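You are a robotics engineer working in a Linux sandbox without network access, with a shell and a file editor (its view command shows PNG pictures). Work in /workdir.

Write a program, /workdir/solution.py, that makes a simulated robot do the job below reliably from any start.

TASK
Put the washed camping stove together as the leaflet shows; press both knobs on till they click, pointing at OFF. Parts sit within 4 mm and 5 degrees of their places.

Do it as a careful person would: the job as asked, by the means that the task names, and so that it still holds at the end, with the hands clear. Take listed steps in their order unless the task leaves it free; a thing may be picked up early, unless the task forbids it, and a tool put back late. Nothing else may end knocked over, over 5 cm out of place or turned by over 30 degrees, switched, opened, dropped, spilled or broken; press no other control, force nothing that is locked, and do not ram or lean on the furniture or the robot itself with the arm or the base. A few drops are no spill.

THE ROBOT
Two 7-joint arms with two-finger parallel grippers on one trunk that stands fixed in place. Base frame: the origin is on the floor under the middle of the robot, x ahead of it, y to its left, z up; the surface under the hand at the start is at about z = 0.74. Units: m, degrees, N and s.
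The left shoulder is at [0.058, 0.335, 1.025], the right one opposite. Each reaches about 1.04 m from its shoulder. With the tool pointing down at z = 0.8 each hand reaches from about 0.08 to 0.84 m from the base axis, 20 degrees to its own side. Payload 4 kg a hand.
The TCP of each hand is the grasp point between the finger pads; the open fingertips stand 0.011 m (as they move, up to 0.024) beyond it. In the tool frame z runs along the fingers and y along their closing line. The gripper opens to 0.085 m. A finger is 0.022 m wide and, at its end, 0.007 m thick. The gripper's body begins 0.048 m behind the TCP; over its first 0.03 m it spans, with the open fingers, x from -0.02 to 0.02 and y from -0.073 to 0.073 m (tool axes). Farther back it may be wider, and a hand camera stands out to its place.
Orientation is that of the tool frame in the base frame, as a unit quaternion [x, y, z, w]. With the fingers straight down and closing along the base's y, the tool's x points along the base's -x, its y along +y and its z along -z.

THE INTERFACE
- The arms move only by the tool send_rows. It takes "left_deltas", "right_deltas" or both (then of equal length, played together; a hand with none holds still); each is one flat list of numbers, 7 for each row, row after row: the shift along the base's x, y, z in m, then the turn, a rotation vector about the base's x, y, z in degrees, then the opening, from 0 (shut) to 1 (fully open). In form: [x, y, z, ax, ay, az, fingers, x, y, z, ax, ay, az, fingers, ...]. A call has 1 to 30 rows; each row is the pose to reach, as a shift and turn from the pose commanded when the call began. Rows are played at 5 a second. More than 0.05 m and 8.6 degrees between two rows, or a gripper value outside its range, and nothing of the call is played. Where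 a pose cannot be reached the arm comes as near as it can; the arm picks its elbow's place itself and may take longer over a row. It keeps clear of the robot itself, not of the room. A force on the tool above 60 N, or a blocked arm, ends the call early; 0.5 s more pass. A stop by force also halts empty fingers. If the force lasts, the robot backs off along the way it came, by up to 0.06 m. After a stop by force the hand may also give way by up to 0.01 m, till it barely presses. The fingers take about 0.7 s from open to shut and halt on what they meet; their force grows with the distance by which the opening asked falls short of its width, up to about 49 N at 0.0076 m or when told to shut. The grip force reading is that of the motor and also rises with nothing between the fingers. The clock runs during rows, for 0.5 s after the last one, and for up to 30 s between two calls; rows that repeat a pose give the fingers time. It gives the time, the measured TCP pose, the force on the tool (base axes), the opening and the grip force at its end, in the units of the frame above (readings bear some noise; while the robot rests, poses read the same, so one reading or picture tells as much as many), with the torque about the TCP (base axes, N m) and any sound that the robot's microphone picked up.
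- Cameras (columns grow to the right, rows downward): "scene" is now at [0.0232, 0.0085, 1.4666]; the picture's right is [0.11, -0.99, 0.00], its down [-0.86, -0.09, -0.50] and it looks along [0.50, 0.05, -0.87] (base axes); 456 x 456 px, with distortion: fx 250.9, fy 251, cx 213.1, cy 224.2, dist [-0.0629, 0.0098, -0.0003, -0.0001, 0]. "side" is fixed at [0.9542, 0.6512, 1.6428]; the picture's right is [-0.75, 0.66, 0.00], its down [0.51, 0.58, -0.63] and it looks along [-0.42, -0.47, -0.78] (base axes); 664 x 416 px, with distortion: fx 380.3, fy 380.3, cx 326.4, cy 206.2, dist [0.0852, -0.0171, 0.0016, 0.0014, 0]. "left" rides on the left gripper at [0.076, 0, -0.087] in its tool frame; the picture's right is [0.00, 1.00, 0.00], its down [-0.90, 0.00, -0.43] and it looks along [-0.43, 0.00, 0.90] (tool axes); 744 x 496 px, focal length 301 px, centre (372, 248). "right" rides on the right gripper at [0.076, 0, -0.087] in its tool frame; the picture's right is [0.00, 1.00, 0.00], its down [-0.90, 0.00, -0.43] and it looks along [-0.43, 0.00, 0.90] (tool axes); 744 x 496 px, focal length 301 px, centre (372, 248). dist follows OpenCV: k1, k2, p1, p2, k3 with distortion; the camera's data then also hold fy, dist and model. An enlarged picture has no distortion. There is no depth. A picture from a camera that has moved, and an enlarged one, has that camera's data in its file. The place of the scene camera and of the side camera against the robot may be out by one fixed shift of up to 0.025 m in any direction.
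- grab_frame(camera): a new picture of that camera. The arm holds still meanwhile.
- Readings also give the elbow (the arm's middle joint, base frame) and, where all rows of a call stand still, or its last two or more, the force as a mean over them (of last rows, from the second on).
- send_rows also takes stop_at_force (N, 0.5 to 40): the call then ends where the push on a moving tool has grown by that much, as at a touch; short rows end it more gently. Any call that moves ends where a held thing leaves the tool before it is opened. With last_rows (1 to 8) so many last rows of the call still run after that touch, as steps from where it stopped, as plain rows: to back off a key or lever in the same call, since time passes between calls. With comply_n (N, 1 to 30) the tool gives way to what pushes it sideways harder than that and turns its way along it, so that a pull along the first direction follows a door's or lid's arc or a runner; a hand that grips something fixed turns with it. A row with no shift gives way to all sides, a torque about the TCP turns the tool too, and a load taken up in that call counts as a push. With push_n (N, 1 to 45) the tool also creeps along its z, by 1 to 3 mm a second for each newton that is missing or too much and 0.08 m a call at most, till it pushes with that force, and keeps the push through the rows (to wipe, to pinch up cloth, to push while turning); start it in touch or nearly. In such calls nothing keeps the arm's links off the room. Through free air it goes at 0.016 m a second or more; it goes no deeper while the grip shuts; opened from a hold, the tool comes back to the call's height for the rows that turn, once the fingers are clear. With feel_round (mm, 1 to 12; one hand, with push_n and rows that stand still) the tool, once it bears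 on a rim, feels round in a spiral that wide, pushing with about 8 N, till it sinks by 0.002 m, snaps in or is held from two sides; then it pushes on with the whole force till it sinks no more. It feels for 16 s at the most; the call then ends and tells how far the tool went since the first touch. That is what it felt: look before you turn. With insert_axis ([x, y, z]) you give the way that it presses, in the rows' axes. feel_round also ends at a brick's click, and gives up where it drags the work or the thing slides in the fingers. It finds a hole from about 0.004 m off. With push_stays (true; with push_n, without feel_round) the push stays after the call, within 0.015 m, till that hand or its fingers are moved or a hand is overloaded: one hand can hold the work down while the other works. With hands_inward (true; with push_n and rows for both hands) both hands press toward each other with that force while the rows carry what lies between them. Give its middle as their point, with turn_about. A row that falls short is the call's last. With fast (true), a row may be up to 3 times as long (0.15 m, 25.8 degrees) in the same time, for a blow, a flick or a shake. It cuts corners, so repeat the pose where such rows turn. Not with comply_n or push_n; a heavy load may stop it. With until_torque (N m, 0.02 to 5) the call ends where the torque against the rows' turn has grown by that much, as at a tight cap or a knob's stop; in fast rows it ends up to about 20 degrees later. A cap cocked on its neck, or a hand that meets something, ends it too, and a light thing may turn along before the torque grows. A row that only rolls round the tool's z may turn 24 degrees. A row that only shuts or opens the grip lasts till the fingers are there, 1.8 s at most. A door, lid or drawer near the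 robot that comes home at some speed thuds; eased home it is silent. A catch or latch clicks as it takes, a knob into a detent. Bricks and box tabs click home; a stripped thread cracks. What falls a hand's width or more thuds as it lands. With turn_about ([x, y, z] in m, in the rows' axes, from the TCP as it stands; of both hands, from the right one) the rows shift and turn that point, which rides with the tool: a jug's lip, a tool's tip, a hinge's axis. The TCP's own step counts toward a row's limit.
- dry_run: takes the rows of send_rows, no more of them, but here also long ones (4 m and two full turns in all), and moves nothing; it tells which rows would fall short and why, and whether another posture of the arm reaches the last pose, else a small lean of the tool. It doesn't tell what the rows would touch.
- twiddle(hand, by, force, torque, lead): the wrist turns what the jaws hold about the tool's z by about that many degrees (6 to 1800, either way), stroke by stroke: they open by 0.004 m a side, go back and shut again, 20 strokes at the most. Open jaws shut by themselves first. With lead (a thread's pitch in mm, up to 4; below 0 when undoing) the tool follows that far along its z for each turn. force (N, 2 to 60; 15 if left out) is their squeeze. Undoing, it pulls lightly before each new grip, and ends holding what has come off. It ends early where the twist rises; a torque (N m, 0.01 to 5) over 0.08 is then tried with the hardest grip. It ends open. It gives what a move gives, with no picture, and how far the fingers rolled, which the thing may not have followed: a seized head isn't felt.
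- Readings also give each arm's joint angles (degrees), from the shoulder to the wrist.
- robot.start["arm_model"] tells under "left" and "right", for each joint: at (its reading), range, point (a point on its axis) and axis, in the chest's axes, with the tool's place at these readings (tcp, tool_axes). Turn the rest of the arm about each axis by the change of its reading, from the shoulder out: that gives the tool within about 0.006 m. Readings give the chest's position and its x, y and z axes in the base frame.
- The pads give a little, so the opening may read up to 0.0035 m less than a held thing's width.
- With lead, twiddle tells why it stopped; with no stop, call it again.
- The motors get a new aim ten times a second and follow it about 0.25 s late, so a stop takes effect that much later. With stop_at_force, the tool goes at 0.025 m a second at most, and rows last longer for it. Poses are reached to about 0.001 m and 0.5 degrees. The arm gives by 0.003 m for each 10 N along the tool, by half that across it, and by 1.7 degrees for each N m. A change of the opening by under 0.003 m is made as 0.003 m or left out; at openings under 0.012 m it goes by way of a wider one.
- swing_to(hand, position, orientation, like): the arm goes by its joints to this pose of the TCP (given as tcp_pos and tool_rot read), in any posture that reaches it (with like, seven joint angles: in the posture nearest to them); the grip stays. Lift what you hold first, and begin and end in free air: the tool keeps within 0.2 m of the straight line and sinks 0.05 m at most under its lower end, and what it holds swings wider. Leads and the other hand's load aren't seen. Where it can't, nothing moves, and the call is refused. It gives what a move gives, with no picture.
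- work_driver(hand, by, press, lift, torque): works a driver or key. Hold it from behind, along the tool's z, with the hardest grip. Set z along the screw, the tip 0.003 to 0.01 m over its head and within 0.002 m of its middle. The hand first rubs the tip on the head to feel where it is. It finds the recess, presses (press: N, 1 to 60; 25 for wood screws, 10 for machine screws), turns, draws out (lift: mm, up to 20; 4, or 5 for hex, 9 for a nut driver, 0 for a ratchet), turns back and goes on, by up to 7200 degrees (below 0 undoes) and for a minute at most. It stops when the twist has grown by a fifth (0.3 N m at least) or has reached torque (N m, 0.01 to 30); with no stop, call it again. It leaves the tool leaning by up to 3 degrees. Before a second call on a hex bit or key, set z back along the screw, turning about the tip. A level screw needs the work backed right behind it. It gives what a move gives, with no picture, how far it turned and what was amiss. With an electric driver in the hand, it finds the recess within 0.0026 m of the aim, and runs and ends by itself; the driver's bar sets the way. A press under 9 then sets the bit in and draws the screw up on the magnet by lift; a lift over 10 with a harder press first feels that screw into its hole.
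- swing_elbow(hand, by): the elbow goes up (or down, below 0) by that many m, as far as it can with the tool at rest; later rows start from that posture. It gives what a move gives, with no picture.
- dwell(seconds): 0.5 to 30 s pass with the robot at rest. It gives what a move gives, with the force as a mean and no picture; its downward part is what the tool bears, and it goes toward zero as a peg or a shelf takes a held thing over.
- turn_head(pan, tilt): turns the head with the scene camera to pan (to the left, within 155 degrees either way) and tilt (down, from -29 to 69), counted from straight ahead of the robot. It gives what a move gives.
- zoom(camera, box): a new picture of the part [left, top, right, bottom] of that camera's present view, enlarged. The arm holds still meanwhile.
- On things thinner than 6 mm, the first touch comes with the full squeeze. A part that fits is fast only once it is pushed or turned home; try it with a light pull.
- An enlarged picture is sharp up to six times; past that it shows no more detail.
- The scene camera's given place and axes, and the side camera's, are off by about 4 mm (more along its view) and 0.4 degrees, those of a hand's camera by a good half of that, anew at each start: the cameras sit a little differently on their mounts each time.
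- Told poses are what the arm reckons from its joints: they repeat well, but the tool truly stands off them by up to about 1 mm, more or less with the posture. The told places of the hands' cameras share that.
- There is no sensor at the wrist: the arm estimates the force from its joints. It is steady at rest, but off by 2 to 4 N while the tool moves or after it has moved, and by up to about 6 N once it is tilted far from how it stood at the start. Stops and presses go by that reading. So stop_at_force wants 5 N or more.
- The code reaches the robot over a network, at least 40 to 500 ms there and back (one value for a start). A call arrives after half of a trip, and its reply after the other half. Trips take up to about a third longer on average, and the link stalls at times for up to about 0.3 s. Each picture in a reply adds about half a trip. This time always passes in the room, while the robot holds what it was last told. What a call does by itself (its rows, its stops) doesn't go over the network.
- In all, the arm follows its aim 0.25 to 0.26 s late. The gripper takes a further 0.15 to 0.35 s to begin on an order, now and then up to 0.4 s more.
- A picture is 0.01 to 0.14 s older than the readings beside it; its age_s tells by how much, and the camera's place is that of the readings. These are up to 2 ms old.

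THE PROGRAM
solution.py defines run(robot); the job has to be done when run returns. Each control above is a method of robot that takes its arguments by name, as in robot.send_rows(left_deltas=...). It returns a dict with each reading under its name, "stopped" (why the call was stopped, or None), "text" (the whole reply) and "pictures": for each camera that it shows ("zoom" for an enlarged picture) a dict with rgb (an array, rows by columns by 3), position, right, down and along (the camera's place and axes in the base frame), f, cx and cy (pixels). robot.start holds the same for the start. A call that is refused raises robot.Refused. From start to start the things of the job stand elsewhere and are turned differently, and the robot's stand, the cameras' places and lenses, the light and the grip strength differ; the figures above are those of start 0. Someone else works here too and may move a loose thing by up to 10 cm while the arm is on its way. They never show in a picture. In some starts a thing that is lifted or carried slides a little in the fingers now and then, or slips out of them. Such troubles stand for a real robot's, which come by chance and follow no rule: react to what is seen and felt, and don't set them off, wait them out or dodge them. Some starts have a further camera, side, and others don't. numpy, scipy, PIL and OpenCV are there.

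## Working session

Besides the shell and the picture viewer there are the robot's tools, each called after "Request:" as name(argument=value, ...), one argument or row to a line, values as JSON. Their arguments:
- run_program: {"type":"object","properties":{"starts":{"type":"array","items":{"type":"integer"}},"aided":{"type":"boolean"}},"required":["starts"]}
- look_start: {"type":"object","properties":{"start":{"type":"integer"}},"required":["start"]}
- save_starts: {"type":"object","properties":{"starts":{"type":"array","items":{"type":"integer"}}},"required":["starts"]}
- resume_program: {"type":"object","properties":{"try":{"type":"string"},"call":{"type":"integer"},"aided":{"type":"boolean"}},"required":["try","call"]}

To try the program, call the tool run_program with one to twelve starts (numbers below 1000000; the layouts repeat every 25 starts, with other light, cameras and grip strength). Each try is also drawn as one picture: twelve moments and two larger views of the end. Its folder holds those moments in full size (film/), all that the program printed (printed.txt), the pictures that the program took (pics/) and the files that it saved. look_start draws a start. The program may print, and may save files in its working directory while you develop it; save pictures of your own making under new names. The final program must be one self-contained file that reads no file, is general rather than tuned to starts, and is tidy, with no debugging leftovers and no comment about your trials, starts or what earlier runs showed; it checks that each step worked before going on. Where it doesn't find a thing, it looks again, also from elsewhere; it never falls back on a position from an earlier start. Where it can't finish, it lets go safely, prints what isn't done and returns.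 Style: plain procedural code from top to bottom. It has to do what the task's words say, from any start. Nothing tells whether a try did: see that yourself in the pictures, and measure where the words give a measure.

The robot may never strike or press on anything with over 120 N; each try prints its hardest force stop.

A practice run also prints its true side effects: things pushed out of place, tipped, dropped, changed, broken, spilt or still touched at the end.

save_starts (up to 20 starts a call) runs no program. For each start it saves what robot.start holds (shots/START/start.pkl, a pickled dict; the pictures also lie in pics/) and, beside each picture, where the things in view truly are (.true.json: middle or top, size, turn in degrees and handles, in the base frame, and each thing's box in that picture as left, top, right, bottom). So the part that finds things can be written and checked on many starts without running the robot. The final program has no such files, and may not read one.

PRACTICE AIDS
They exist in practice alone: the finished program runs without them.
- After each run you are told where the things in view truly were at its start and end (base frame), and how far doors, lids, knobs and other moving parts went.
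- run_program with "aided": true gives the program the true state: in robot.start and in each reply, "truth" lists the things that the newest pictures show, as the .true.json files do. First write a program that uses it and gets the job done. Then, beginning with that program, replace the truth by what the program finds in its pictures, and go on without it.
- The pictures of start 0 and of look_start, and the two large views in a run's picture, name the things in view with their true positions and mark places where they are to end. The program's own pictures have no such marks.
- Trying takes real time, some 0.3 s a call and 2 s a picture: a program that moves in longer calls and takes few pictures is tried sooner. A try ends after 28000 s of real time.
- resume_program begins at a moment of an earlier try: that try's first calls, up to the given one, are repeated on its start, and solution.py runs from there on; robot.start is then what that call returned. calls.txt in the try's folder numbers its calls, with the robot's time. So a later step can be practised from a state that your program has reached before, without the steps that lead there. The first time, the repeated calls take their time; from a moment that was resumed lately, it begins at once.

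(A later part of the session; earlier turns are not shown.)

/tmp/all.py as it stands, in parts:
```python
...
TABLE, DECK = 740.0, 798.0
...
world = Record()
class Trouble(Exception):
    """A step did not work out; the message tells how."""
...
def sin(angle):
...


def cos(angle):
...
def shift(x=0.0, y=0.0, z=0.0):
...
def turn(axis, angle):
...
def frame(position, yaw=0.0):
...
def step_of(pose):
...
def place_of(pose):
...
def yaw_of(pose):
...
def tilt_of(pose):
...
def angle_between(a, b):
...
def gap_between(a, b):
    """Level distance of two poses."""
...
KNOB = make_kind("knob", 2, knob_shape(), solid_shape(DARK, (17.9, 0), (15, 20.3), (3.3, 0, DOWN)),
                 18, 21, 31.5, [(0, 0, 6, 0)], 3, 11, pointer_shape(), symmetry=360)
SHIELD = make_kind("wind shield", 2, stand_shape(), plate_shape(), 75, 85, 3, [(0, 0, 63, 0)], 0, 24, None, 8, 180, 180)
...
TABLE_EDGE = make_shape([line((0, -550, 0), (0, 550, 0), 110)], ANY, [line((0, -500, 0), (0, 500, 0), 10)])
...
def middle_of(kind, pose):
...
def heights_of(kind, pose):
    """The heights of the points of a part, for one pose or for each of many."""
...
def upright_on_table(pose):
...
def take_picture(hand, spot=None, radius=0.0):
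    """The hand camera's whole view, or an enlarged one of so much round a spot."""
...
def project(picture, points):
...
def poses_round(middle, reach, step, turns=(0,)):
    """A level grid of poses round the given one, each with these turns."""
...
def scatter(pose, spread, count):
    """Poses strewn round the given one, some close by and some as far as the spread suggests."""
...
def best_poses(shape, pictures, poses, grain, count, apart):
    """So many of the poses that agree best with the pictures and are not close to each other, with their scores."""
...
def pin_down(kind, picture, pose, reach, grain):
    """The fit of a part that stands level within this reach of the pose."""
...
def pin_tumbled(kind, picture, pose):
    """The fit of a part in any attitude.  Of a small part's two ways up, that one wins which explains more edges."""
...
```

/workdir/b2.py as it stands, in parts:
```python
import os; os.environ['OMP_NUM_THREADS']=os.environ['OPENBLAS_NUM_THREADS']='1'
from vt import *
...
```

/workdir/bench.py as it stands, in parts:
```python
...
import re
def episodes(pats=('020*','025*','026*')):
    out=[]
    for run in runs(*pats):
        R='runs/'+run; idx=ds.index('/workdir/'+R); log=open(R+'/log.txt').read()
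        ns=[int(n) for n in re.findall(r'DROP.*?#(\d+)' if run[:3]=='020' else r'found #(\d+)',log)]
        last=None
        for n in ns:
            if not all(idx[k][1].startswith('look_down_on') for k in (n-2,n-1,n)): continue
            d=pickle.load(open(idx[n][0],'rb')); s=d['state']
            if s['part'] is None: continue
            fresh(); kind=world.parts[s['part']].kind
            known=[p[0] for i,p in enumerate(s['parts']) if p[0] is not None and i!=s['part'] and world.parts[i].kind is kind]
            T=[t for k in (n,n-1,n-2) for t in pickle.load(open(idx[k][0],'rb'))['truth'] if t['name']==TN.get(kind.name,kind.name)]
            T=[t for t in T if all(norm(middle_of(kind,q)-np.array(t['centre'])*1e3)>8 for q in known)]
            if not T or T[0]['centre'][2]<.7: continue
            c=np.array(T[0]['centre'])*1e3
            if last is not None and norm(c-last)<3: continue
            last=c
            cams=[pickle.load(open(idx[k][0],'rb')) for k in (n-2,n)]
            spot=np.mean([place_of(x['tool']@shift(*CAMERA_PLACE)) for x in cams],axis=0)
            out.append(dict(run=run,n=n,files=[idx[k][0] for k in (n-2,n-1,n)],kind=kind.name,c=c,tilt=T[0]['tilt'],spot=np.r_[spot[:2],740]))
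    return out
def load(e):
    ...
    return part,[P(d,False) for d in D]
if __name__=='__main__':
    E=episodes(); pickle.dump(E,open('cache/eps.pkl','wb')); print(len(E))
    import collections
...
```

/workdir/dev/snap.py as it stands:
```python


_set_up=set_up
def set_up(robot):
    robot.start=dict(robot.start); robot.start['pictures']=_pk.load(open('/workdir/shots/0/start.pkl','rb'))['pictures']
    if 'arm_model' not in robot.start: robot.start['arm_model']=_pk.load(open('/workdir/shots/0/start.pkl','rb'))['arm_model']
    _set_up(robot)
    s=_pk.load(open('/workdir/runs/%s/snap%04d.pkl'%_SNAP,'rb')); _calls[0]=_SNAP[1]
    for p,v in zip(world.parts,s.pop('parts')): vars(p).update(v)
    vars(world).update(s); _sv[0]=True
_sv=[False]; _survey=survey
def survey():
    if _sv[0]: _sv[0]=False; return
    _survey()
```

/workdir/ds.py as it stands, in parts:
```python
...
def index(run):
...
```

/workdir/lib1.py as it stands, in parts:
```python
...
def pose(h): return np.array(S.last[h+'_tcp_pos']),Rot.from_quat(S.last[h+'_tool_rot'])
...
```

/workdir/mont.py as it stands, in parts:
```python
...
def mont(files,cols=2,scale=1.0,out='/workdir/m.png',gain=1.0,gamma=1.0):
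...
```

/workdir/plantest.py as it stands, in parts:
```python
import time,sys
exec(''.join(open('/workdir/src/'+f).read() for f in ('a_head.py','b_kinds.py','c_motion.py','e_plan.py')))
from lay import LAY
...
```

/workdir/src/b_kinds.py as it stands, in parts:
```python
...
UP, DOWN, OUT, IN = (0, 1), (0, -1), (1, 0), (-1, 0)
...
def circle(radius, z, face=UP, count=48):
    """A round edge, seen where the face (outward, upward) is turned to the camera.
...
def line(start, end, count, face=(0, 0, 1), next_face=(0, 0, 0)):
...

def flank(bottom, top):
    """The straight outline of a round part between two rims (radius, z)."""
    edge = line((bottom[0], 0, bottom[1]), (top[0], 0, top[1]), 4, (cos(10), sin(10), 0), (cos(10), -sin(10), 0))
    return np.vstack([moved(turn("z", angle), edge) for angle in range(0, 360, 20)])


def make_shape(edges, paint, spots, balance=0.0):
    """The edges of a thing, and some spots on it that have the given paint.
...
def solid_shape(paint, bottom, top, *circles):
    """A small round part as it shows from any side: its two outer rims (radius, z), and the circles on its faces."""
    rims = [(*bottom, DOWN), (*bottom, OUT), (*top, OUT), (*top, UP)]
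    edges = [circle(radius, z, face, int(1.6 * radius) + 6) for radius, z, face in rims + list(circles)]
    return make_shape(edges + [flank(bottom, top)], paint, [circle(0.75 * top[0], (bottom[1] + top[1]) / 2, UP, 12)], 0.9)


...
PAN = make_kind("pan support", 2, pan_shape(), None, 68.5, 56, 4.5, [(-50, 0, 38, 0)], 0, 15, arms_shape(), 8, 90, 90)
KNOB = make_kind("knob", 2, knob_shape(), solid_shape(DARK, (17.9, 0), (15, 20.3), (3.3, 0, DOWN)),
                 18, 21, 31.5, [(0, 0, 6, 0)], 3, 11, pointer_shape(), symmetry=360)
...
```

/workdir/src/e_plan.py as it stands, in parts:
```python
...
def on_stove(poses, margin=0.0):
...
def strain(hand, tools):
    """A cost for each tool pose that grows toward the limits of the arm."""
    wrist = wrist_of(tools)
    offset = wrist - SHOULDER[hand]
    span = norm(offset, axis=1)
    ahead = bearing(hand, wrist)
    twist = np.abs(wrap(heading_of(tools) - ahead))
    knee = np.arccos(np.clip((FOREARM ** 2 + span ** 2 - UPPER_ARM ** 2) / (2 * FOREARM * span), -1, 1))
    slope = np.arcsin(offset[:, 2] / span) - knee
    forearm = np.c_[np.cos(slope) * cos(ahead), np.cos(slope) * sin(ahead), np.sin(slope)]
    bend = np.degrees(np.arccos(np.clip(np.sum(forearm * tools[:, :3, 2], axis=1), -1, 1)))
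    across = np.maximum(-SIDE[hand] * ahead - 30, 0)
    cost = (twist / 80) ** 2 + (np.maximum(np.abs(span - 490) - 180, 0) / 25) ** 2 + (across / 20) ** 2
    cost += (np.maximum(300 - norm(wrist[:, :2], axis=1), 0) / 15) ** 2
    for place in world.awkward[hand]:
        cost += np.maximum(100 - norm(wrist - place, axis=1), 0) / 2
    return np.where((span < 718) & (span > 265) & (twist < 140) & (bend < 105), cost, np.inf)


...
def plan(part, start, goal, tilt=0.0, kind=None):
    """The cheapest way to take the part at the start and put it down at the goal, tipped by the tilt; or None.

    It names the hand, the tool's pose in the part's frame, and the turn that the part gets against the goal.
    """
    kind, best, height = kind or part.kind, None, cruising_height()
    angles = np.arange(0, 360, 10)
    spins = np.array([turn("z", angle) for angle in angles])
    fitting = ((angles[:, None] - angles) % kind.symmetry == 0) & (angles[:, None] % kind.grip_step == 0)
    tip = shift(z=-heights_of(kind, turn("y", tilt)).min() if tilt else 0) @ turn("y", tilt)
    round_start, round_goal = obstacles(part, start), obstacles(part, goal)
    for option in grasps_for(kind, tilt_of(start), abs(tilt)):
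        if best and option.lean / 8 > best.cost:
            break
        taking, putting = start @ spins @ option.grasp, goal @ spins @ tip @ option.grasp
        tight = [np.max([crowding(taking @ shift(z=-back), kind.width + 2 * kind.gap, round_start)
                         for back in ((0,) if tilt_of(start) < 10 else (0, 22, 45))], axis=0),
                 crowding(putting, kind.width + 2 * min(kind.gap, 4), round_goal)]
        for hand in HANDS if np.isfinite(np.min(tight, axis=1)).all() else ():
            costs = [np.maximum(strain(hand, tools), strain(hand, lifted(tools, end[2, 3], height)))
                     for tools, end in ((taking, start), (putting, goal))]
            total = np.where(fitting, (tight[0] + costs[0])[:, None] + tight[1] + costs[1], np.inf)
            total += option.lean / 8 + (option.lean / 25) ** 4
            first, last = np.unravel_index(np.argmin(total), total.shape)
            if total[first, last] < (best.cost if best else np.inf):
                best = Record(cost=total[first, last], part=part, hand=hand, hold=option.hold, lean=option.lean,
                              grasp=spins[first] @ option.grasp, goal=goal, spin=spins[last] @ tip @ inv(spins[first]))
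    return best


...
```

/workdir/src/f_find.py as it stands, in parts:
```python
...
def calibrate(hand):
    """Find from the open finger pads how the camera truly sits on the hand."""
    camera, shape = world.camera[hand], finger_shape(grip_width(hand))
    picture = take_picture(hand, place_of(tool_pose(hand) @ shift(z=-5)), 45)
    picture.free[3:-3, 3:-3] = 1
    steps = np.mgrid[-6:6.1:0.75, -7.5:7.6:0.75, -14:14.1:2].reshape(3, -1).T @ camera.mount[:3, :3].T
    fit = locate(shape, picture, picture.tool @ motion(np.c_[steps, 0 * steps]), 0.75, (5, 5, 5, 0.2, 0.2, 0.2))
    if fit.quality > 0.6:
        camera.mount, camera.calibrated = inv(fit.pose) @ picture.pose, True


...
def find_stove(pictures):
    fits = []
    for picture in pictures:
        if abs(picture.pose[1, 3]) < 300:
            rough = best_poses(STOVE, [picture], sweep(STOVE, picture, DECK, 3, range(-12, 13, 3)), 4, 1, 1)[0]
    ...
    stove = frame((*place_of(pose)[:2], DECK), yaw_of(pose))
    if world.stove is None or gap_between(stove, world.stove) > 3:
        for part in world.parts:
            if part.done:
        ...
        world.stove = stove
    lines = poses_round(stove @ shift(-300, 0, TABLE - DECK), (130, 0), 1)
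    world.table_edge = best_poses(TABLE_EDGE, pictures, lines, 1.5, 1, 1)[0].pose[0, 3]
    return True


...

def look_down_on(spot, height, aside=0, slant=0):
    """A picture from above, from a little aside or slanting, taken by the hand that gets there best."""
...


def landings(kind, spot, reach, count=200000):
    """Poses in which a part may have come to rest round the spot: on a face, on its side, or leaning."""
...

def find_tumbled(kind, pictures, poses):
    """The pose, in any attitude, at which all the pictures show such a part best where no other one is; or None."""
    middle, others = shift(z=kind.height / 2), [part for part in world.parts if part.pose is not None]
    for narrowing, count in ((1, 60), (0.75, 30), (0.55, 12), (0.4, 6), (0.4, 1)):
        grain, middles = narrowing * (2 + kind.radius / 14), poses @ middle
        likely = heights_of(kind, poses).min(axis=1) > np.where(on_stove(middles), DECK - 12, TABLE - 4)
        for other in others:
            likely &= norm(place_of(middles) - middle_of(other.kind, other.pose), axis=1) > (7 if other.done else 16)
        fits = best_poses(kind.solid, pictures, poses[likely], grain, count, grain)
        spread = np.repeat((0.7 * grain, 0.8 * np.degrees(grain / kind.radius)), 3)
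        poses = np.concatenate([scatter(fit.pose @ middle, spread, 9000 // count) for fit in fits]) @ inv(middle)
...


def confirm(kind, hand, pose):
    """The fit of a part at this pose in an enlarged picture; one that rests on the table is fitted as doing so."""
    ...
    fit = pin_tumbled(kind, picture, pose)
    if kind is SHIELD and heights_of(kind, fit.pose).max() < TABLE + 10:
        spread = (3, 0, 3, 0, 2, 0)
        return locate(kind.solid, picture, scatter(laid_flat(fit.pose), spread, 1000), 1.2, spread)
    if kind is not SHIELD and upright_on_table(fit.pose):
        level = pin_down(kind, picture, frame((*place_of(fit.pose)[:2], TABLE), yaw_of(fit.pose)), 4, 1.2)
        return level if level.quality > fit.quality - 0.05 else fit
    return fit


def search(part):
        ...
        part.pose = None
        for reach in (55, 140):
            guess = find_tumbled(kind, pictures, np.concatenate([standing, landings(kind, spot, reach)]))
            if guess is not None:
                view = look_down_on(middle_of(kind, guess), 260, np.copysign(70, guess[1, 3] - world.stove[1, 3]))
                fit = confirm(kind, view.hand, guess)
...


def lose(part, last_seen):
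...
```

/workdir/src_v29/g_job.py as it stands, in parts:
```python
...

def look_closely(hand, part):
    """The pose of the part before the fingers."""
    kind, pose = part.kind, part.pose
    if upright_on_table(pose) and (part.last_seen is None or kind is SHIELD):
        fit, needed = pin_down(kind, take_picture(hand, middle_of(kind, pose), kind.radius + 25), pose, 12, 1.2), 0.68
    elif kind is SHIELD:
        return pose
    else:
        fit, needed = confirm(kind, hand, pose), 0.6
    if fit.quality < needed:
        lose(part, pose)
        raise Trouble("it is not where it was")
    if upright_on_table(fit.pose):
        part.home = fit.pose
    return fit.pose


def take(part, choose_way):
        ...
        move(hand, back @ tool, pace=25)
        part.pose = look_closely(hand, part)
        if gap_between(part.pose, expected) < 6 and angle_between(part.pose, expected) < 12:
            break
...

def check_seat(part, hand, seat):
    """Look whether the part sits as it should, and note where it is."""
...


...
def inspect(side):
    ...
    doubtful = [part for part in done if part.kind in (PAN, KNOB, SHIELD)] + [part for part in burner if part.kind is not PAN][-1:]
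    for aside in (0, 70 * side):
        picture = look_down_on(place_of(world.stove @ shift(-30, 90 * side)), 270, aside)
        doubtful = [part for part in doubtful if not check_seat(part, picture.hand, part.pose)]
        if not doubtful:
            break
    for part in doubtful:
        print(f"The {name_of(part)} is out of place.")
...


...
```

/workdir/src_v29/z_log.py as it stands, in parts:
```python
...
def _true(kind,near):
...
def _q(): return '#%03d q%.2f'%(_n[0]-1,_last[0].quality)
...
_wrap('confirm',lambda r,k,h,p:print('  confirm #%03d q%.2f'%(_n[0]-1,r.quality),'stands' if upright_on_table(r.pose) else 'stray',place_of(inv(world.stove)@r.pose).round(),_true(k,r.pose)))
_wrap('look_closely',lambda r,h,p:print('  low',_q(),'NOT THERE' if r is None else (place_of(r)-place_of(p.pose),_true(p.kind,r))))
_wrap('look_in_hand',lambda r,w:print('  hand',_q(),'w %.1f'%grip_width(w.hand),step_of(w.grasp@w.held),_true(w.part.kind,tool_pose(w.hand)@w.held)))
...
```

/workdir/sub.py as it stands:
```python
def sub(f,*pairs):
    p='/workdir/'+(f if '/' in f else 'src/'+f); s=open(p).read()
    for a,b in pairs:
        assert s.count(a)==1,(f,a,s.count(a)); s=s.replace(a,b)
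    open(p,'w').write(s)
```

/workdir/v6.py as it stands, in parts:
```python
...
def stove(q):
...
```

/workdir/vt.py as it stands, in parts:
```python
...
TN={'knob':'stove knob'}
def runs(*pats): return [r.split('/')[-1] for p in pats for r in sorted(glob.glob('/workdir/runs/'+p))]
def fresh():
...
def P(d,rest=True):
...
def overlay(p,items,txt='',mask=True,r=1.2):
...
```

```bash
cd /workdir && cat > /tmp/e6.py <<'E'
import sys; sys.path.insert(0,'/workdir')
from sub import sub
sub('e_plan.py',
('''    cost += (np.maximum(300 - norm(wrist[:, :2], axis=1), 0) / 15) ** 2
    for place in world.awkward[hand]:
        cost += np.maximum(100 - norm(wrist - place, axis=1), 0) / 2
''','''    cost += (np.maximum(290 - norm(wrist[:, :2], axis=1), 0) / 6) ** 2
    for place in world.awkward[hand]:
        cost += np.maximum(80 - norm(wrist - place, axis=1), 0)
'''),
("(best.cost if best else np.inf)","(best.cost if best else 60)"))
sub('f_find.py',
('''    if world.stove is None or gap_between(stove, world.stove) > 3:
''','''    if world.stove is None or gap_between(stove, world.stove) > 2.5 or angle_between(stove, world.stove) > 1:
'''),
('''    lines = poses_round(stove @ shift(-300, 0, TABLE - DECK), (130, 0), 1)
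    world.table_edge = best_poses(TABLE_EDGE, pictures, lines, 1.5, 1, 1)[0].pose[0, 3]
''','''    if world.table_edge is None:
        lines = poses_round(stove @ shift(-300, 0, TABLE - DECK), (130, 0), 1)
        world.table_edge = best_poses(TABLE_EDGE, pictures, lines, 1.5, 1, 1)[0].pose[0, 3]
'''),
('''def find_tumbled(kind, pictures, poses):
    """The pose, in any attitude, at which all the pictures show such a part best where no other one is; or None."""
    middle, others = shift(z=kind.height / 2), [part for part in world.parts if part.pose is not None]
    for narrowing, count in ((1, 60), (0.75, 30), (0.55, 12), (0.4, 6), (0.4, 1)):
        grain, middles = narrowing * (2 + kind.radius / 14), poses @ middle
        likely = heights_of(kind, poses).min(axis=1) > np.where(on_stove(middles), DECK - 12, TABLE - 4)
        for other in others:
            likely &= norm(place_of(middles) - middle_of(other.kind, other.pose), axis=1) > (7 if other.done else 16)
        fits = best_poses(kind.solid, pictures, poses[likely], grain, count, grain)
''','''def has_room(kind, poses):
    """For each pose, whether such a part could be there: neither under the ground nor where another one is."""
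    middles = poses @ shift(z=kind.height / 2)
    free = heights_of(kind, poses).min(axis=1) > np.where(on_stove(middles), DECK - 12, TABLE - 4)
    for other in world.parts:
        if other.pose is not None:
            apart = 7 if other.done and other.kind is not kind else kind.height / 2 + 10
            free &= norm(place_of(middles) - middle_of(other.kind, other.pose), axis=1) > apart
    return free


def find_tumbled(kind, pictures, poses):
    """The pose, in any attitude, at which all the pictures show such a part best; or None."""
    middle = shift(z=kind.height / 2)
    for narrowing, count in ((1, 60), (0.75, 30), (0.55, 12), (0.4, 6), (0.4, 1)):
        grain, poses = narrowing * (2 + kind.radius / 14), poses[has_room(kind, poses)]
        if len(poses) == 0:
            return None
        fits = best_poses(kind.solid, pictures, poses, grain, count, grain)
'''))
sub('./bench.py',("'020*','025*','026*'","'020*','025*','026*','030*'"),
("out.append(dict(run=run,n=n,","out.append(dict(run=run,n=n,more=[idx[k][0] for k in (n+1,n+2)] if n+2<len(idx) and idx[n+2][1].startswith('confirm') and idx[n+1][1].startswith('look_down') else None,"))
E
python3 /tmp/e6.py; python3 bench.py | head -3; cat > b3.py <<'E'
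import os; os.environ['OMP_NUM_THREADS']=os.environ['OPENBLAS_NUM_THREADS']='1'
import bench,vt
from bench import *
from multiprocessing import Pool
cv2.setNumThreads(1)
E=[e for e in pickle.load(open('cache/eps.pkl','rb')) if e['more'] and (e['tilt']>3 or 'knob' in e['kind'] or 'cap' in e['kind'])]
def one(e):
    part,ps=load(e); k=part.kind; view,close=[P(ds.load(f),False) for f in e['more']]
    if norm(project(close,e['c'][None])[0]-close.size/2)>70: return
    g=find_tumbled(k,ps,landings(k,e['spot'],55))
    if g is None or norm(middle_of(k,g)-e['c'])>25: return ('lost',)
    out=[]; m=middle_of(k,g)
    for pics in (None,ps+[view],ps+[close],[close]):
        t=time.process_time()
        h=g if pics is None else find_tumbled(k,pics,np.concatenate([g[None],landings(k,m,3,40000)]))
        if h is None: h=g
        f=pin_tumbled(k,close,h)
        out.append((abs(tilt_of(f.pose)-e['tilt'])<15 and norm(middle_of(k,f.pose)-e['c'])<7,round(f.quality,2),round(tilt_of(h)),round(tilt_of(f.pose)),round(time.process_time()-t,1)))
    return out
if __name__=='__main__':
    with Pool(2) as p: R=p.map(one,E)
    for e,r in zip(E,R):
        if r and (r==('lost',) or not all(x[0] for x in r)): print(e['run'],e['n'],e['kind'],'tilt',e['tilt'],str(r).replace('np.','').replace('float64','').replace('_',''))
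    R=[r for r in R if r and r!=('lost',)]; print(len(R),np.sum([[x[0] for x in r] for r in R],0),np.mean([[x[4] for x in r] for r in R],0))
E
time python3 b3.py
```

```text
201
Counter({('ring', 'table', 0): 37, ('cap', 'table', 0): 19, ('shield', 'table', 90): 14, ('knob', 'table', 0): 14, ('support', 'table', 0): 12, ('cap', 'table', 180): 11, ('knob', 'table', 90): 9, ('ring', 'stove', 0): 8, ('knob', 'table', 180): 8, ('body', 'table', 0): 8, ('body', 'stove', 30): 7, ('shield', 'table', 0): 7, ('support', 'stove', 30): 6, ('ring', 'stove', 30): 6, ('ring', 'table', 180): 5, ('ring', 'table', 30): 5, ('shield', 'table', 30): 3, ('body', 'table', 90): 3, ('body', 'stove', 0): 2, ('cap', 'table', 30): 2, ('support', 'table', 30): 2, ('support', 'stove', 0): 2, ('cap', 'stove', 0): 2, ('cap', 'stove', 30): 1, ('cap', 'stove', 180): 1, ('body', 'table', 30): 1, ('body', 'table', 180): 1, ('knob', 'stove', 0): 1, ('shield', 'stove', 30): 1, ('ring', 'table', 90): 1, ('cap', 'table', 90): 1, ('shield', 'stove', 0): 1})
[  1.   2.   3.   4.   4.   4.   4.   4.   5.   5.   5.   5.   5.   5.   5.   5.   5.   5.   6.   6.   6.   6.   6.   6.   6.   6.   6.   6.   6.   6.   6.   6.   6.   6.   6.   7.   7.   7.   7.
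026_start1 25 large burner body tilt 162 [(True, (0.93), 161, 162, 0.3), (True, (0.92), 163, 162, 2.4), (True, (0.91), 161, 158, 2.5), (False, (0.93), 175, 174, 1.0)]
026_start2 55 large burner cap tilt 0 [(True, (0.96), 2, 6, 0.3), (True, (0.98), 4, 4, 2.0), (True, (0.98), 2, 7, 2.0), (False, (0.96), 23, 21, 0.9)]
026_start2 85 knob tilt 0 [(True, (0.89), 2, 4, 0.2), (True, (0.88), 2, 4, 2.0), (True, (0.88), 2, 4, 2.0), (False, (0.73), 13, 14, 0.8)]
026_start3 69 small burner cap tilt 0 [(True, (0.99), 6, 8, 0.3), (True, (0.99), 2, 9, 2.0), (True, (0.99), 2, 9, 1.9), (False, (0.91), 19, 20, 0.8)]
026_start5 55 large burner cap tilt 0 [(True, (0.95), 3, 5, 0.3), (True, (0.95), 2, 5, 2.0), (True, (0.94), 4, 6, 2.0), (False, (0.96), 23, 23, 0.8)]
026_start5 97 knob tilt 180 [(True, (0.75), 177, 179, 0.3), (True, (0.79), 175, 177, 1.8), (True, (0.79), 177, 176, 1.8), (False, (0.78), 150, 151, 0.7)]
026_start5 103 knob tilt 90 [(True, (0.76), 91, 90, 0.2), (False, (0.74), 17, 170, 1.9), (False, (0.69), 19, 165, 1.9), (False, (0.68), 14, 176, 0.7)]
026_start9 53 large burner cap tilt 31 [(True, (0.95), 34, 30, 0.3), (True, (0.94), 32, 31, 2.4), (True, (0.95), 33, 31, 2.2), (False, (0.96), 1, 5, 0.9)]
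026_start9 61 large burner cap tilt 0 [(True, (0.99), 3, 7, 0.3), (True, (0.99), 3, 7, 2.1), (True, (0.99), 4, 7, 2.0), (False, (0.99), 15, 23, 0.9)]
030_start10 62 large burner cap tilt 0 [(True, (0.97), 5, 7, 0.3), (True, (0.96), 8, 8, 2.0), (True, (0.96), 6, 7, 2.0), (False, (0.98), 19, 23, 0.9)]
030_start10 92 knob tilt 180 [(True, (0.84), 174, 174, 0.2), (True, (0.86), 174, 175, 1.8), (True, (0.88), 172, 176, 1.8), (False, (0.89), 169, 172, 0.7)]
030_start10 98 knob tilt 90 [(True, (0.8), 100, 90, 0.2), (False, (0.56), 2, 1, 1.9), (False, (0.53), 2, 5, 1.9), (False, (0.64), 81, 85, 0.7)]
030_start11 53 large burner cap tilt 0 [(True, (0.97), 3, 7, 0.4), (True, (0.98), 3, 7, 2.0), (True, (0.98), 4, 7, 2.0), (False, (0.97), 27, 26, 0.8)]
030_start11 111 large burner cap tilt 0 [(True, (0.95), 1, 6, 0.3), (True, (0.97), 2, 6, 2.2), (True, (0.94), 1, 6, 2.1), (False, (0.97), 23, 22, 0.9)]
030_start13 102 knob tilt 180 [(True, (0.84), 179, 178, 0.2), (True, (0.85), 176, 175, 1.9), (True, (0.86), 174, 172, 1.8), (False, (0.83), 150, 152, 0.7)]
030_start13 108 knob tilt 180 [(True, (0.87), 178, 175, 0.2), (True, (0.84), 173, 173, 1.8), (True, (0.86), 176, 175, 1.7), (False, (0.82), 150, 151, 0.7)]
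030_start13 114 knob tilt 90 [(True, (0.82), 91, 90, 0.2), (False, (0.63), 15, 154, 1.9), (False, (0.67), 16, 154, 1.8), (False, (0.64), 15, 152, 0.7)]
030_start13 146 wind shield tilt 10 [(True, (0.86), 10, 10, 0.1), (True, (0.9), 12, 10, 1.7), (True, (0.9), 11, 10, 1.8), (False, (0.89), 17, 17, 0.6)]
030_start13 163 wind shield tilt 30 [(True, (0.95), 30, 28, 0.1), (True, (0.95), 27, 28, 1.7), (True, (0.95), 29, 28, 1.7), (False, (0.88), 26, 26, 0.6)]
030_start13 194 wind shield tilt 95 [(True, (0.92), 98, 97, 0.1), (True, (0.93), 97, 96, 1.6), (True, (0.94), 93, 94, 1.6), (False, (0.95), 91, 93, 0.5)]
030_start16 121 small burner cap tilt 0 [(True, (0.99), 2, 9, 0.3), (True, (0.99), 2, 9, 2.0), (True, (0.99), 2, 9, 1.9), (False, (0.99), 22, 20, 0.8)]
030_start17 131 knob tilt 0 [(True, (0.75), 5, 3, 0.2), (True, (0.73), 3, 6, 1.9), (True, (0.73), 2, 5, 1.9), (False, (0.6), 19, 171, 0.8)]
030_start19 74 small burner cap tilt 90 [(True, (0.84), 88, 91, 0.3), (True, (0.86), 88, 91, 2.3), (True, (0.77), 88, 89, 2.2), (False, (0.65), 51, 127, 0.8)]
030_start19 167 small burner cap tilt 0 [(True, (0.92), 4, 0, 0.3), (True, (0.95), 1, 0, 1.9), (True, (0.95), 1, 0, 1.8), (False, (0.96), 25, 23, 0.7)]
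030_start19 173 small burner cap tilt 0 [(True, (0.99), 3, 9, 0.2), (True, (0.99), 3, 9, 1.9), (True, (0.99), 3, 9, 1.9), (False, (0.93), 20, 20, 0.8)]
030_start19 319 knob tilt 90 ('lost',)
030_start19 348 large burner cap tilt 0 [(True, (0.95), 1, 5, 0.3), (True, (0.96), 1, 5, 2.3), (True, (0.95), 2, 5, 2.3), (False, (0.97), 21, 24, 0.9)]
64 [64 61 61 38] [0.2 2.  2.  0.8]
real	5m5.707s
user	9m22.141s
sys	0m16.210s
```

```bash
cd /workdir && cat > /tmp/v.py <<'E'
import sys; sys.path.insert(0,'/workdir')
from vt import *
ims=[]
for f in ('030_start19/pic115','030_start10/pic100','030_start13/pic116','030_start13/pic104'):
    d=ds.load('runs/'+f+'.pkl'); p=P(d); k=KNOB
    t=min([t for t in d['truth'] if 'knob' in t['name']],key=lambda t:norm(project(p,np.array([t['centre']])*1e3)[0]-p.size/2)); c=np.array(t['centre'])*1e3
    poses=np.array([frame(c,y)@turn('y',t['tilt'])@shift(z=-k.height/2) for y in range(0,360,3)])
    g=best_poses(k.solid,[p],poses,2,1,1)[0].pose
    fit=pin_tumbled(k,p,g); print(t,fit.quality,middle_of(k,fit.pose)-c,tilt_of(fit.pose),heights_of(k,fit.pose).min())
    im=overlay(p,[(k.solid,g)],mask=False); ims.append(im[60:440,170:570])
mont(ims,2,1.5)
E
python3 /tmp/v.py
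```

```text
{'name': 'stove knob', 'centre': [0.592, 0.015, 0.756], 'size': [0.032, 0.032, 0.021], 'yaw': -71.0, 'tilt': 90, 'foot_top_z': [0.735, 0.777]} 0.8520112750227602 [ 0.  -0.3  2.1] 88.51241605594633 740.0241380285672
{'name': 'stove knob', 'centre': [0.539, -0.506, 0.756], 'size': [0.032, 0.032, 0.021], 'yaw': -70.0, 'tilt': 90, 'foot_top_z': [0.738, 0.774]} 0.793831596021719 [-1.1 -1.1 -0.6] 90.02589243579179 737.5782014744445
{'name': 'stove knob', 'centre': [0.52, 0.406, 0.756], 'size': [0.032, 0.032, 0.021], 'yaw': -179.0, 'tilt': 90, 'foot_top_z': [0.736, 0.776]} 0.8323023906774796 [-0.6  0.1  1.3] 89.98496691558803 739.4554039676735
{'name': 'stove knob', 'centre': [0.567, 0.13, 0.751], 'size': [0.032, 0.032, 0.021], 'yaw': -19.0, 'tilt': 180, 'foot_top_z': [0.74, 0.761]} 0.8678426557860242 [0.1 1.9 2.8] 175.23452577933824 742.8626650355511
```

View /workdir/m.png

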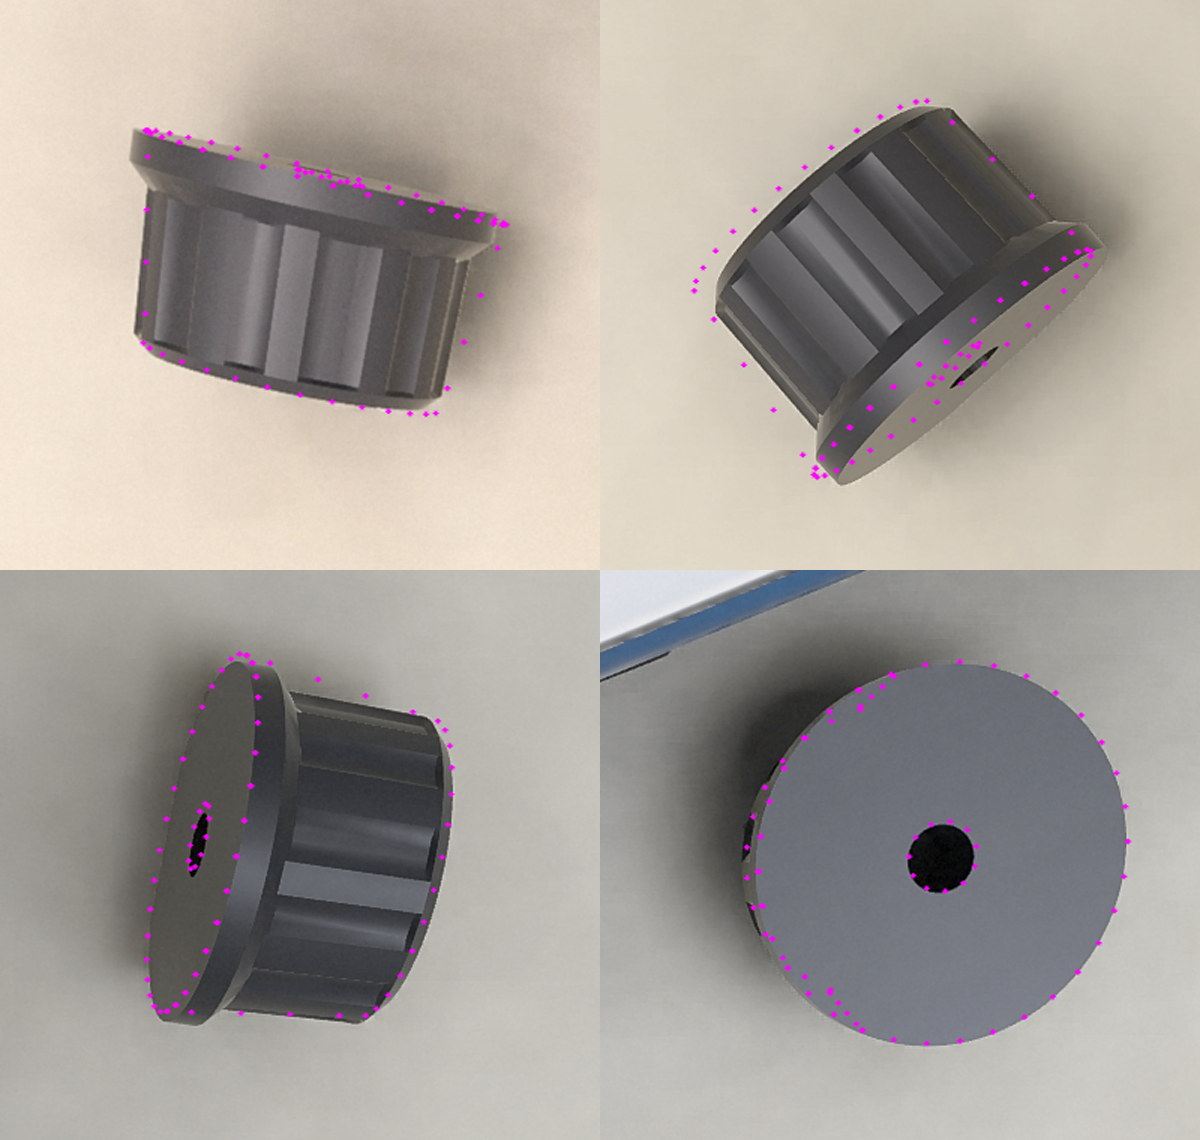

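```bash
cd /workdir && cat > /tmp/e7.py <<'E'
import sys; sys.path.insert(0,'/workdir')
from sub import sub
sub('b_kinds.py',
('''def flank(bottom, top):
    """The straight outline of a round part between two rims (radius, z)."""
    edge = line((bottom[0], 0, bottom[1]), (top[0], 0, top[1]), 4, (cos(10), sin(10), 0), (cos(10), -sin(10), 0))
''','''def flank(radius, bottom, top):
    """The straight sides of an upright cylinder's outline."""
    edge = line((radius, 0, bottom), (radius, 0, top), int((top - bottom) / 3) + 2, (cos(10), sin(10), 0), (cos(10), -sin(10), 0))
'''),
("    return make_shape(edges + [flank(bottom, top)], paint, [circle(0.75 * top[0], (bottom[1] + top[1]) / 2, UP, 12)], 0.9)",
"""    edges.append(flank(top[0], bottom[1] + 2 * (bottom[0] - top[0]), top[1]))
    return make_shape(edges, paint, [circle(0.75 * top[0], (bottom[1] + top[1]) / 2, UP, 12)], 0.9)"""),
("(17.9, 0), (15, 20.3)","(17.9, 0), (15.4, 20.3)"))
E
python3 /tmp/e7.py; cat > b4.py <<'E'
import os; os.environ['OMP_NUM_THREADS']=os.environ['OPENBLAS_NUM_THREADS']='1'
import bench,vt
from bench import *
from multiprocessing import Pool
cv2.setNumThreads(1)
E=[e for e in pickle.load(open('cache/eps.pkl','rb')) if norm(e['c'][:2]-e['spot'][:2])<170 and 'knob' in e['kind'] and (e['tilt']>3 or e['n']%3==0)]
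def one(e):
    part,ps=load(e); k=part.kind; out=[]
    for tl in (0,90,180):
        poses=np.array([frame(e['c'],y)@turn('y',tl)@shift(z=-k.height/2) for y in range(0,360,10)])
        g=best_poses(k.solid,ps,poses,2,1,1)[0].pose; m=shift(z=k.height/2)
        for s in (1,.5): f=best_poses(k.solid,ps,scatter(g@m,np.array((2,2,2,8,8,0))*s,2500)@inv(m),1.3,1,1)[0]; g=f.pose
        out.append(round(float(f.score),2))
    g=find_tumbled(k,ps,landings(k,e['spot'],55))
    return out,None if g is None else (round(tilt_of(g)),(middle_of(k,g)-e['c']).round().tolist())
if __name__=='__main__':
    with Pool(2) as p: R=p.map(one,E)
    for e,r in zip(E,R): print(e['run'],e['n'],'tilt',e['tilt'],r)
E
time python3 b4.py
```

```text
020_start19 54 tilt 90 ([0.57, 0.76, 0.51], (94, [-0.0, -1.0, 1.0]))
020_start6 54 tilt 0 ([0.75, 0.42, 0.59], (6, [1.0, -2.0, 3.0]))
020_start9 62 tilt 180 ([0.59, 0.38, 0.8], (179, [1.0, 1.0, -1.0]))
025_start103 78 tilt 180 ([0.57, 0.4, 0.84], (177, [-0.0, -1.0, 0.0]))
025_start103 95 tilt 90 ([0.57, 0.73, 0.51], (92, [-0.0, -1.0, 0.0]))
026_start5 97 tilt 180 ([0.57, 0.41, 0.75], (177, [-1.0, 0.0, -2.0]))
026_start5 103 tilt 90 ([0.65, 0.8, 0.55], (91, [-1.0, 1.0, -0.0]))
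026_start5 113 tilt 90 ([0.61, 0.78, 0.51], (93, [-1.0, 1.0, -0.0]))
026_start7 104 tilt 180 ([0.47, 0.28, 0.62], (175, [0.0, -0.0, -2.0]))
030_start10 86 tilt 180 ([0.64, 0.44, 0.82], (177, [0.0, 0.0, -4.0]))
030_start10 92 tilt 180 ([0.54, 0.34, 0.78], (178, [-0.0, -1.0, 0.0]))
030_start10 98 tilt 90 ([0.59, 0.74, 0.49], (98, [-1.0, -2.0, 1.0]))
030_start13 102 tilt 180 ([0.56, 0.34, 0.79], (176, [-0.0, -0.0, -1.0]))
030_start13 108 tilt 180 ([0.57, 0.35, 0.85], (177, [-0.0, 0.0, -2.0]))
030_start13 114 tilt 90 ([0.6, 0.81, 0.54], (90, [-1.0, -1.0, -0.0]))
030_start13 120 tilt 0 ([0.81, 0.43, 0.66], (9, [-0.0, 0.0, 3.0]))
030_start19 113 tilt 90 ([0.56, 0.67, 0.53], (90, [-0.0, -0.0, 0.0]))
030_start19 227 tilt 90 ([0.54, 0.81, 0.48], (4, [26.0, 108.0, -3.0]))
030_start19 319 tilt 90 ([0.38, 0.5, 0.31], None)
real	1m0.903s
user	1m44.543s
sys	0m7.380s
```

```bash
cd /workdir && cat > /tmp/e8.py <<'E'
import sys; sys.path.insert(0,'/workdir')
from sub import sub
sub('f_find.py',
('''    if kind is SHIELD and heights_of(kind, fit.pose).max() < TABLE + 10:
''','''    heights = heights_of(kind, fit.pose) - TABLE
    if kind is SHIELD and heights.max() < 10:
'''),
('''    if kind is not SHIELD and upright_on_table(fit.pose):
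        level = pin_down(kind, picture, frame((*place_of(fit.pose)[:2], TABLE), yaw_of(fit.pose)), 4, 1.2)
        return level if level.quality > fit.quality - 0.05 else fit
    return fit
''','''    if kind is not SHIELD and heights.min() < 8 and tilt_of(fit.pose) < 20:
        level = pin_down(kind, picture, frame((*middle_of(kind, fit.pose)[:2], TABLE), yaw_of(fit.pose)), 4, 1.2)
        if level.quality > fit.quality - 0.05:
            return level
    if heights.min() < 3:
        ray = middle_of(kind, fit.pose) - place_of(picture.pose)
        fit.pose = shift(*-heights.min() * ray / ray[2]) @ fit.pose
    return fit
'''),
("        for reach in (55, 140):\n","        for reach, aside, slant in ((55, 70, 0), (140, -50, 20)):\n"),
("np.copysign(70, guess[1, 3] - world.stove[1, 3]))","aside * np.sign(guess[1, 3] - world.stove[1, 3]), slant)"),
("                if fit.quality > 0.6:\n","                if fit.quality > 0.6 and has_room(kind, fit.pose[None])[0]:\n"))
sub('g_job.py',
('''    """The pose of the part before the fingers."""
    kind, pose = part.kind, part.pose
    if upright_on_table(pose) and (part.last_seen is None or kind is SHIELD):
        fit, needed = pin_down(kind, take_picture(hand, middle_of(kind, pose), kind.radius + 25), pose, 12, 1.2), 0.68
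    elif kind is SHIELD:
        return pose
    else:
        fit, needed = confirm(kind, hand, pose), 0.6
    if fit.quality < needed:
        lose(part, pose)
        raise Trouble("it is not where it was")
    if upright_on_table(fit.pose):
        part.home = fit.pose
    return fit.pose
''','''    """Measure anew where the part stands before the fingers; one that has tumbled shows better from above."""
    kind, pose = part.kind, part.pose
    if upright_on_table(pose) and tilt_of(pose) < 0.01:
        fit = pin_down(kind, take_picture(hand, middle_of(kind, pose), kind.radius + 25), pose, 12, 1.2)
        if fit.quality < 0.68:
            lose(part, pose)
            raise Trouble("it is not where it was")
        part.pose = part.home = fit.pose
'''),
("        part.pose = look_closely(hand, part)\n","        look_closely(hand, part)\n"),
('''        doubtful = [part for part in doubtful if not check_seat(part, picture.hand, part.pose)]
        if not doubtful:
            break
''','''        if aside:
            find_stove([picture])
        doubtful = [part for part in doubtful if not check_seat(part, picture.hand, part.pose)]
        if not doubtful:
            break
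'''),
("for aside in (0, 70 * side):","for aside in (0, -70 * side):"))
sub('z_log.py',("print('  low',_q(),'NOT THERE' if r is None else (place_of(r)-place_of(p.pose),_true(p.kind,r))))","print('  low',_q(),_true(p.kind,p.pose)))"))
E
python3 /tmp/e8.py; cat > /tmp/v.py <<'E'
import sys; sys.path.insert(0,'/workdir')
from vt import *
# stove from a single inspection picture
for run in runs('025_start10[0-7]','030_start1[0249]'):
    idx=ds.index('/workdir/runs/'+run)
    F=[f for i,(f,t) in enumerate(idx[:-1]) if t.startswith('look_down_on') and idx[i+1][1].startswith('check_seat')][-2:]
    o=[]
    for f in F:
        p=P(ds.load(f)); old=world.stove; world.stove=old@shift(50); ok=find_stove([p]); o.append((ok,step_of(inv(old)@world.stove)[[0,1,5]].round(1).tolist()))
    print(run,o)
E
python3 /tmp/v.py
```

```text
025_start100 [(True, [0.8, -0.7, -0.1]), (True, [0.8, 0.7, -0.0])]
025_start101 [(True, [-0.3, -0.1, 0.1]), (True, [-0.5, 0.4, 0.1])]
025_start102 [(True, [1.6, -0.2, 0.8]), (True, [-0.2, 0.8, -0.1])]
025_start103 []
025_start104 [(True, [0.4, 0.1, -0.0]), (True, [-0.4, -0.2, -0.0])]
025_start106 [(True, [0.5, -0.1, -0.1]), (True, [0.2, -0.0, 0.1])]
025_start107 [(False, [50.0, 0.0, 0.0]), (True, [-0.4, 0.1, 0.1])]
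030_start10 [(True, [-2.3, 1.2, -0.9]), (True, [0.5, -0.6, 0.2])]
030_start12 [(False, [50.0, 0.0, -0.0]), (True, [0.4, 0.5, 0.1])]
030_start14 [(True, [-0.5, 0.6, 0.1]), (True, [0.4, -0.2, -0.0])]
030_start19 [(True, [-31.8, 9.3, -9.1]), (True, [-1.2, -2.0, -0.2])]
```

```bash
cd /workdir; ls; cat build.sh; cat drop.sh; cat res.sh; wc -l src/*.py
```

```text
__pycache__
b1.py
b2.py
b2r.py
b3.py
b4.py
ba0.py
bench.py
build.sh
cache
cal.pkl
dev
drop.sh
dropset.py
ds.py
ev.py
g1.npy
g1.py
g2.py
g3.py
g4.py
g5.py
g6.py
geo.py
h1.py
h2.py
h3.py
lay.py
lib0.py
lib1.py
m.png
m1.png
mech.py
mech0.py
mont.py
o_bodyL.png
o_bodyS.png
o_capL.png
o_capS.png
o_drip.png
o_flameL.png
o_flameS.png
o_knob.png
o_knob2.png
o_pan.png
o_rim.png
o_shield.png
o_slot.png
o_slot2.png
o_spindle.png
pics
plantest.py
q.py
r114.sh
rep.py
rep2.py
res.sh
runs
shots
solution.py
src
src_v18
src_v25
src_v29
start0
sub.py
t1.py
tilts.py
truthlib.py
tune.py
v1.py
v2.py
v3.py
v4.py
v5.py
v6.py
v7.py
v8.py
vt.py
w1.py
w2.py
w3.py
w4.py
w5.py
x1.py
x2.py
x3.py
x4.py
#!/bin/sh
cd /workdir/src
if [ "$1" = clean ]; then cat [a-y]_*.py > ../solution.py; else cat [a-z]_*.py > ../solution.py; fi
python3 -m py_compile ../solution.py
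#!/bin/sh
cd /workdir; ./build.sh; cat dev/drop.py >> solution.py; echo "_P=$1; _RANGE=$2" >> solution.py; python3 -m py_compile solution.py
#!/bin/sh
cd /workdir; ./build.sh; cat dev/snap.py >> solution.py; echo "_SNAP=('$1',$2)" >> solution.py
  125 src/a_head.py
  229 src/b_kinds.py
  191 src/c_motion.py
  256 src/d_pic.py
  174 src/e_plan.py
  227 src/f_find.py
  297 src/g_job.py
   92 src/z_log.py
 1591 total
```

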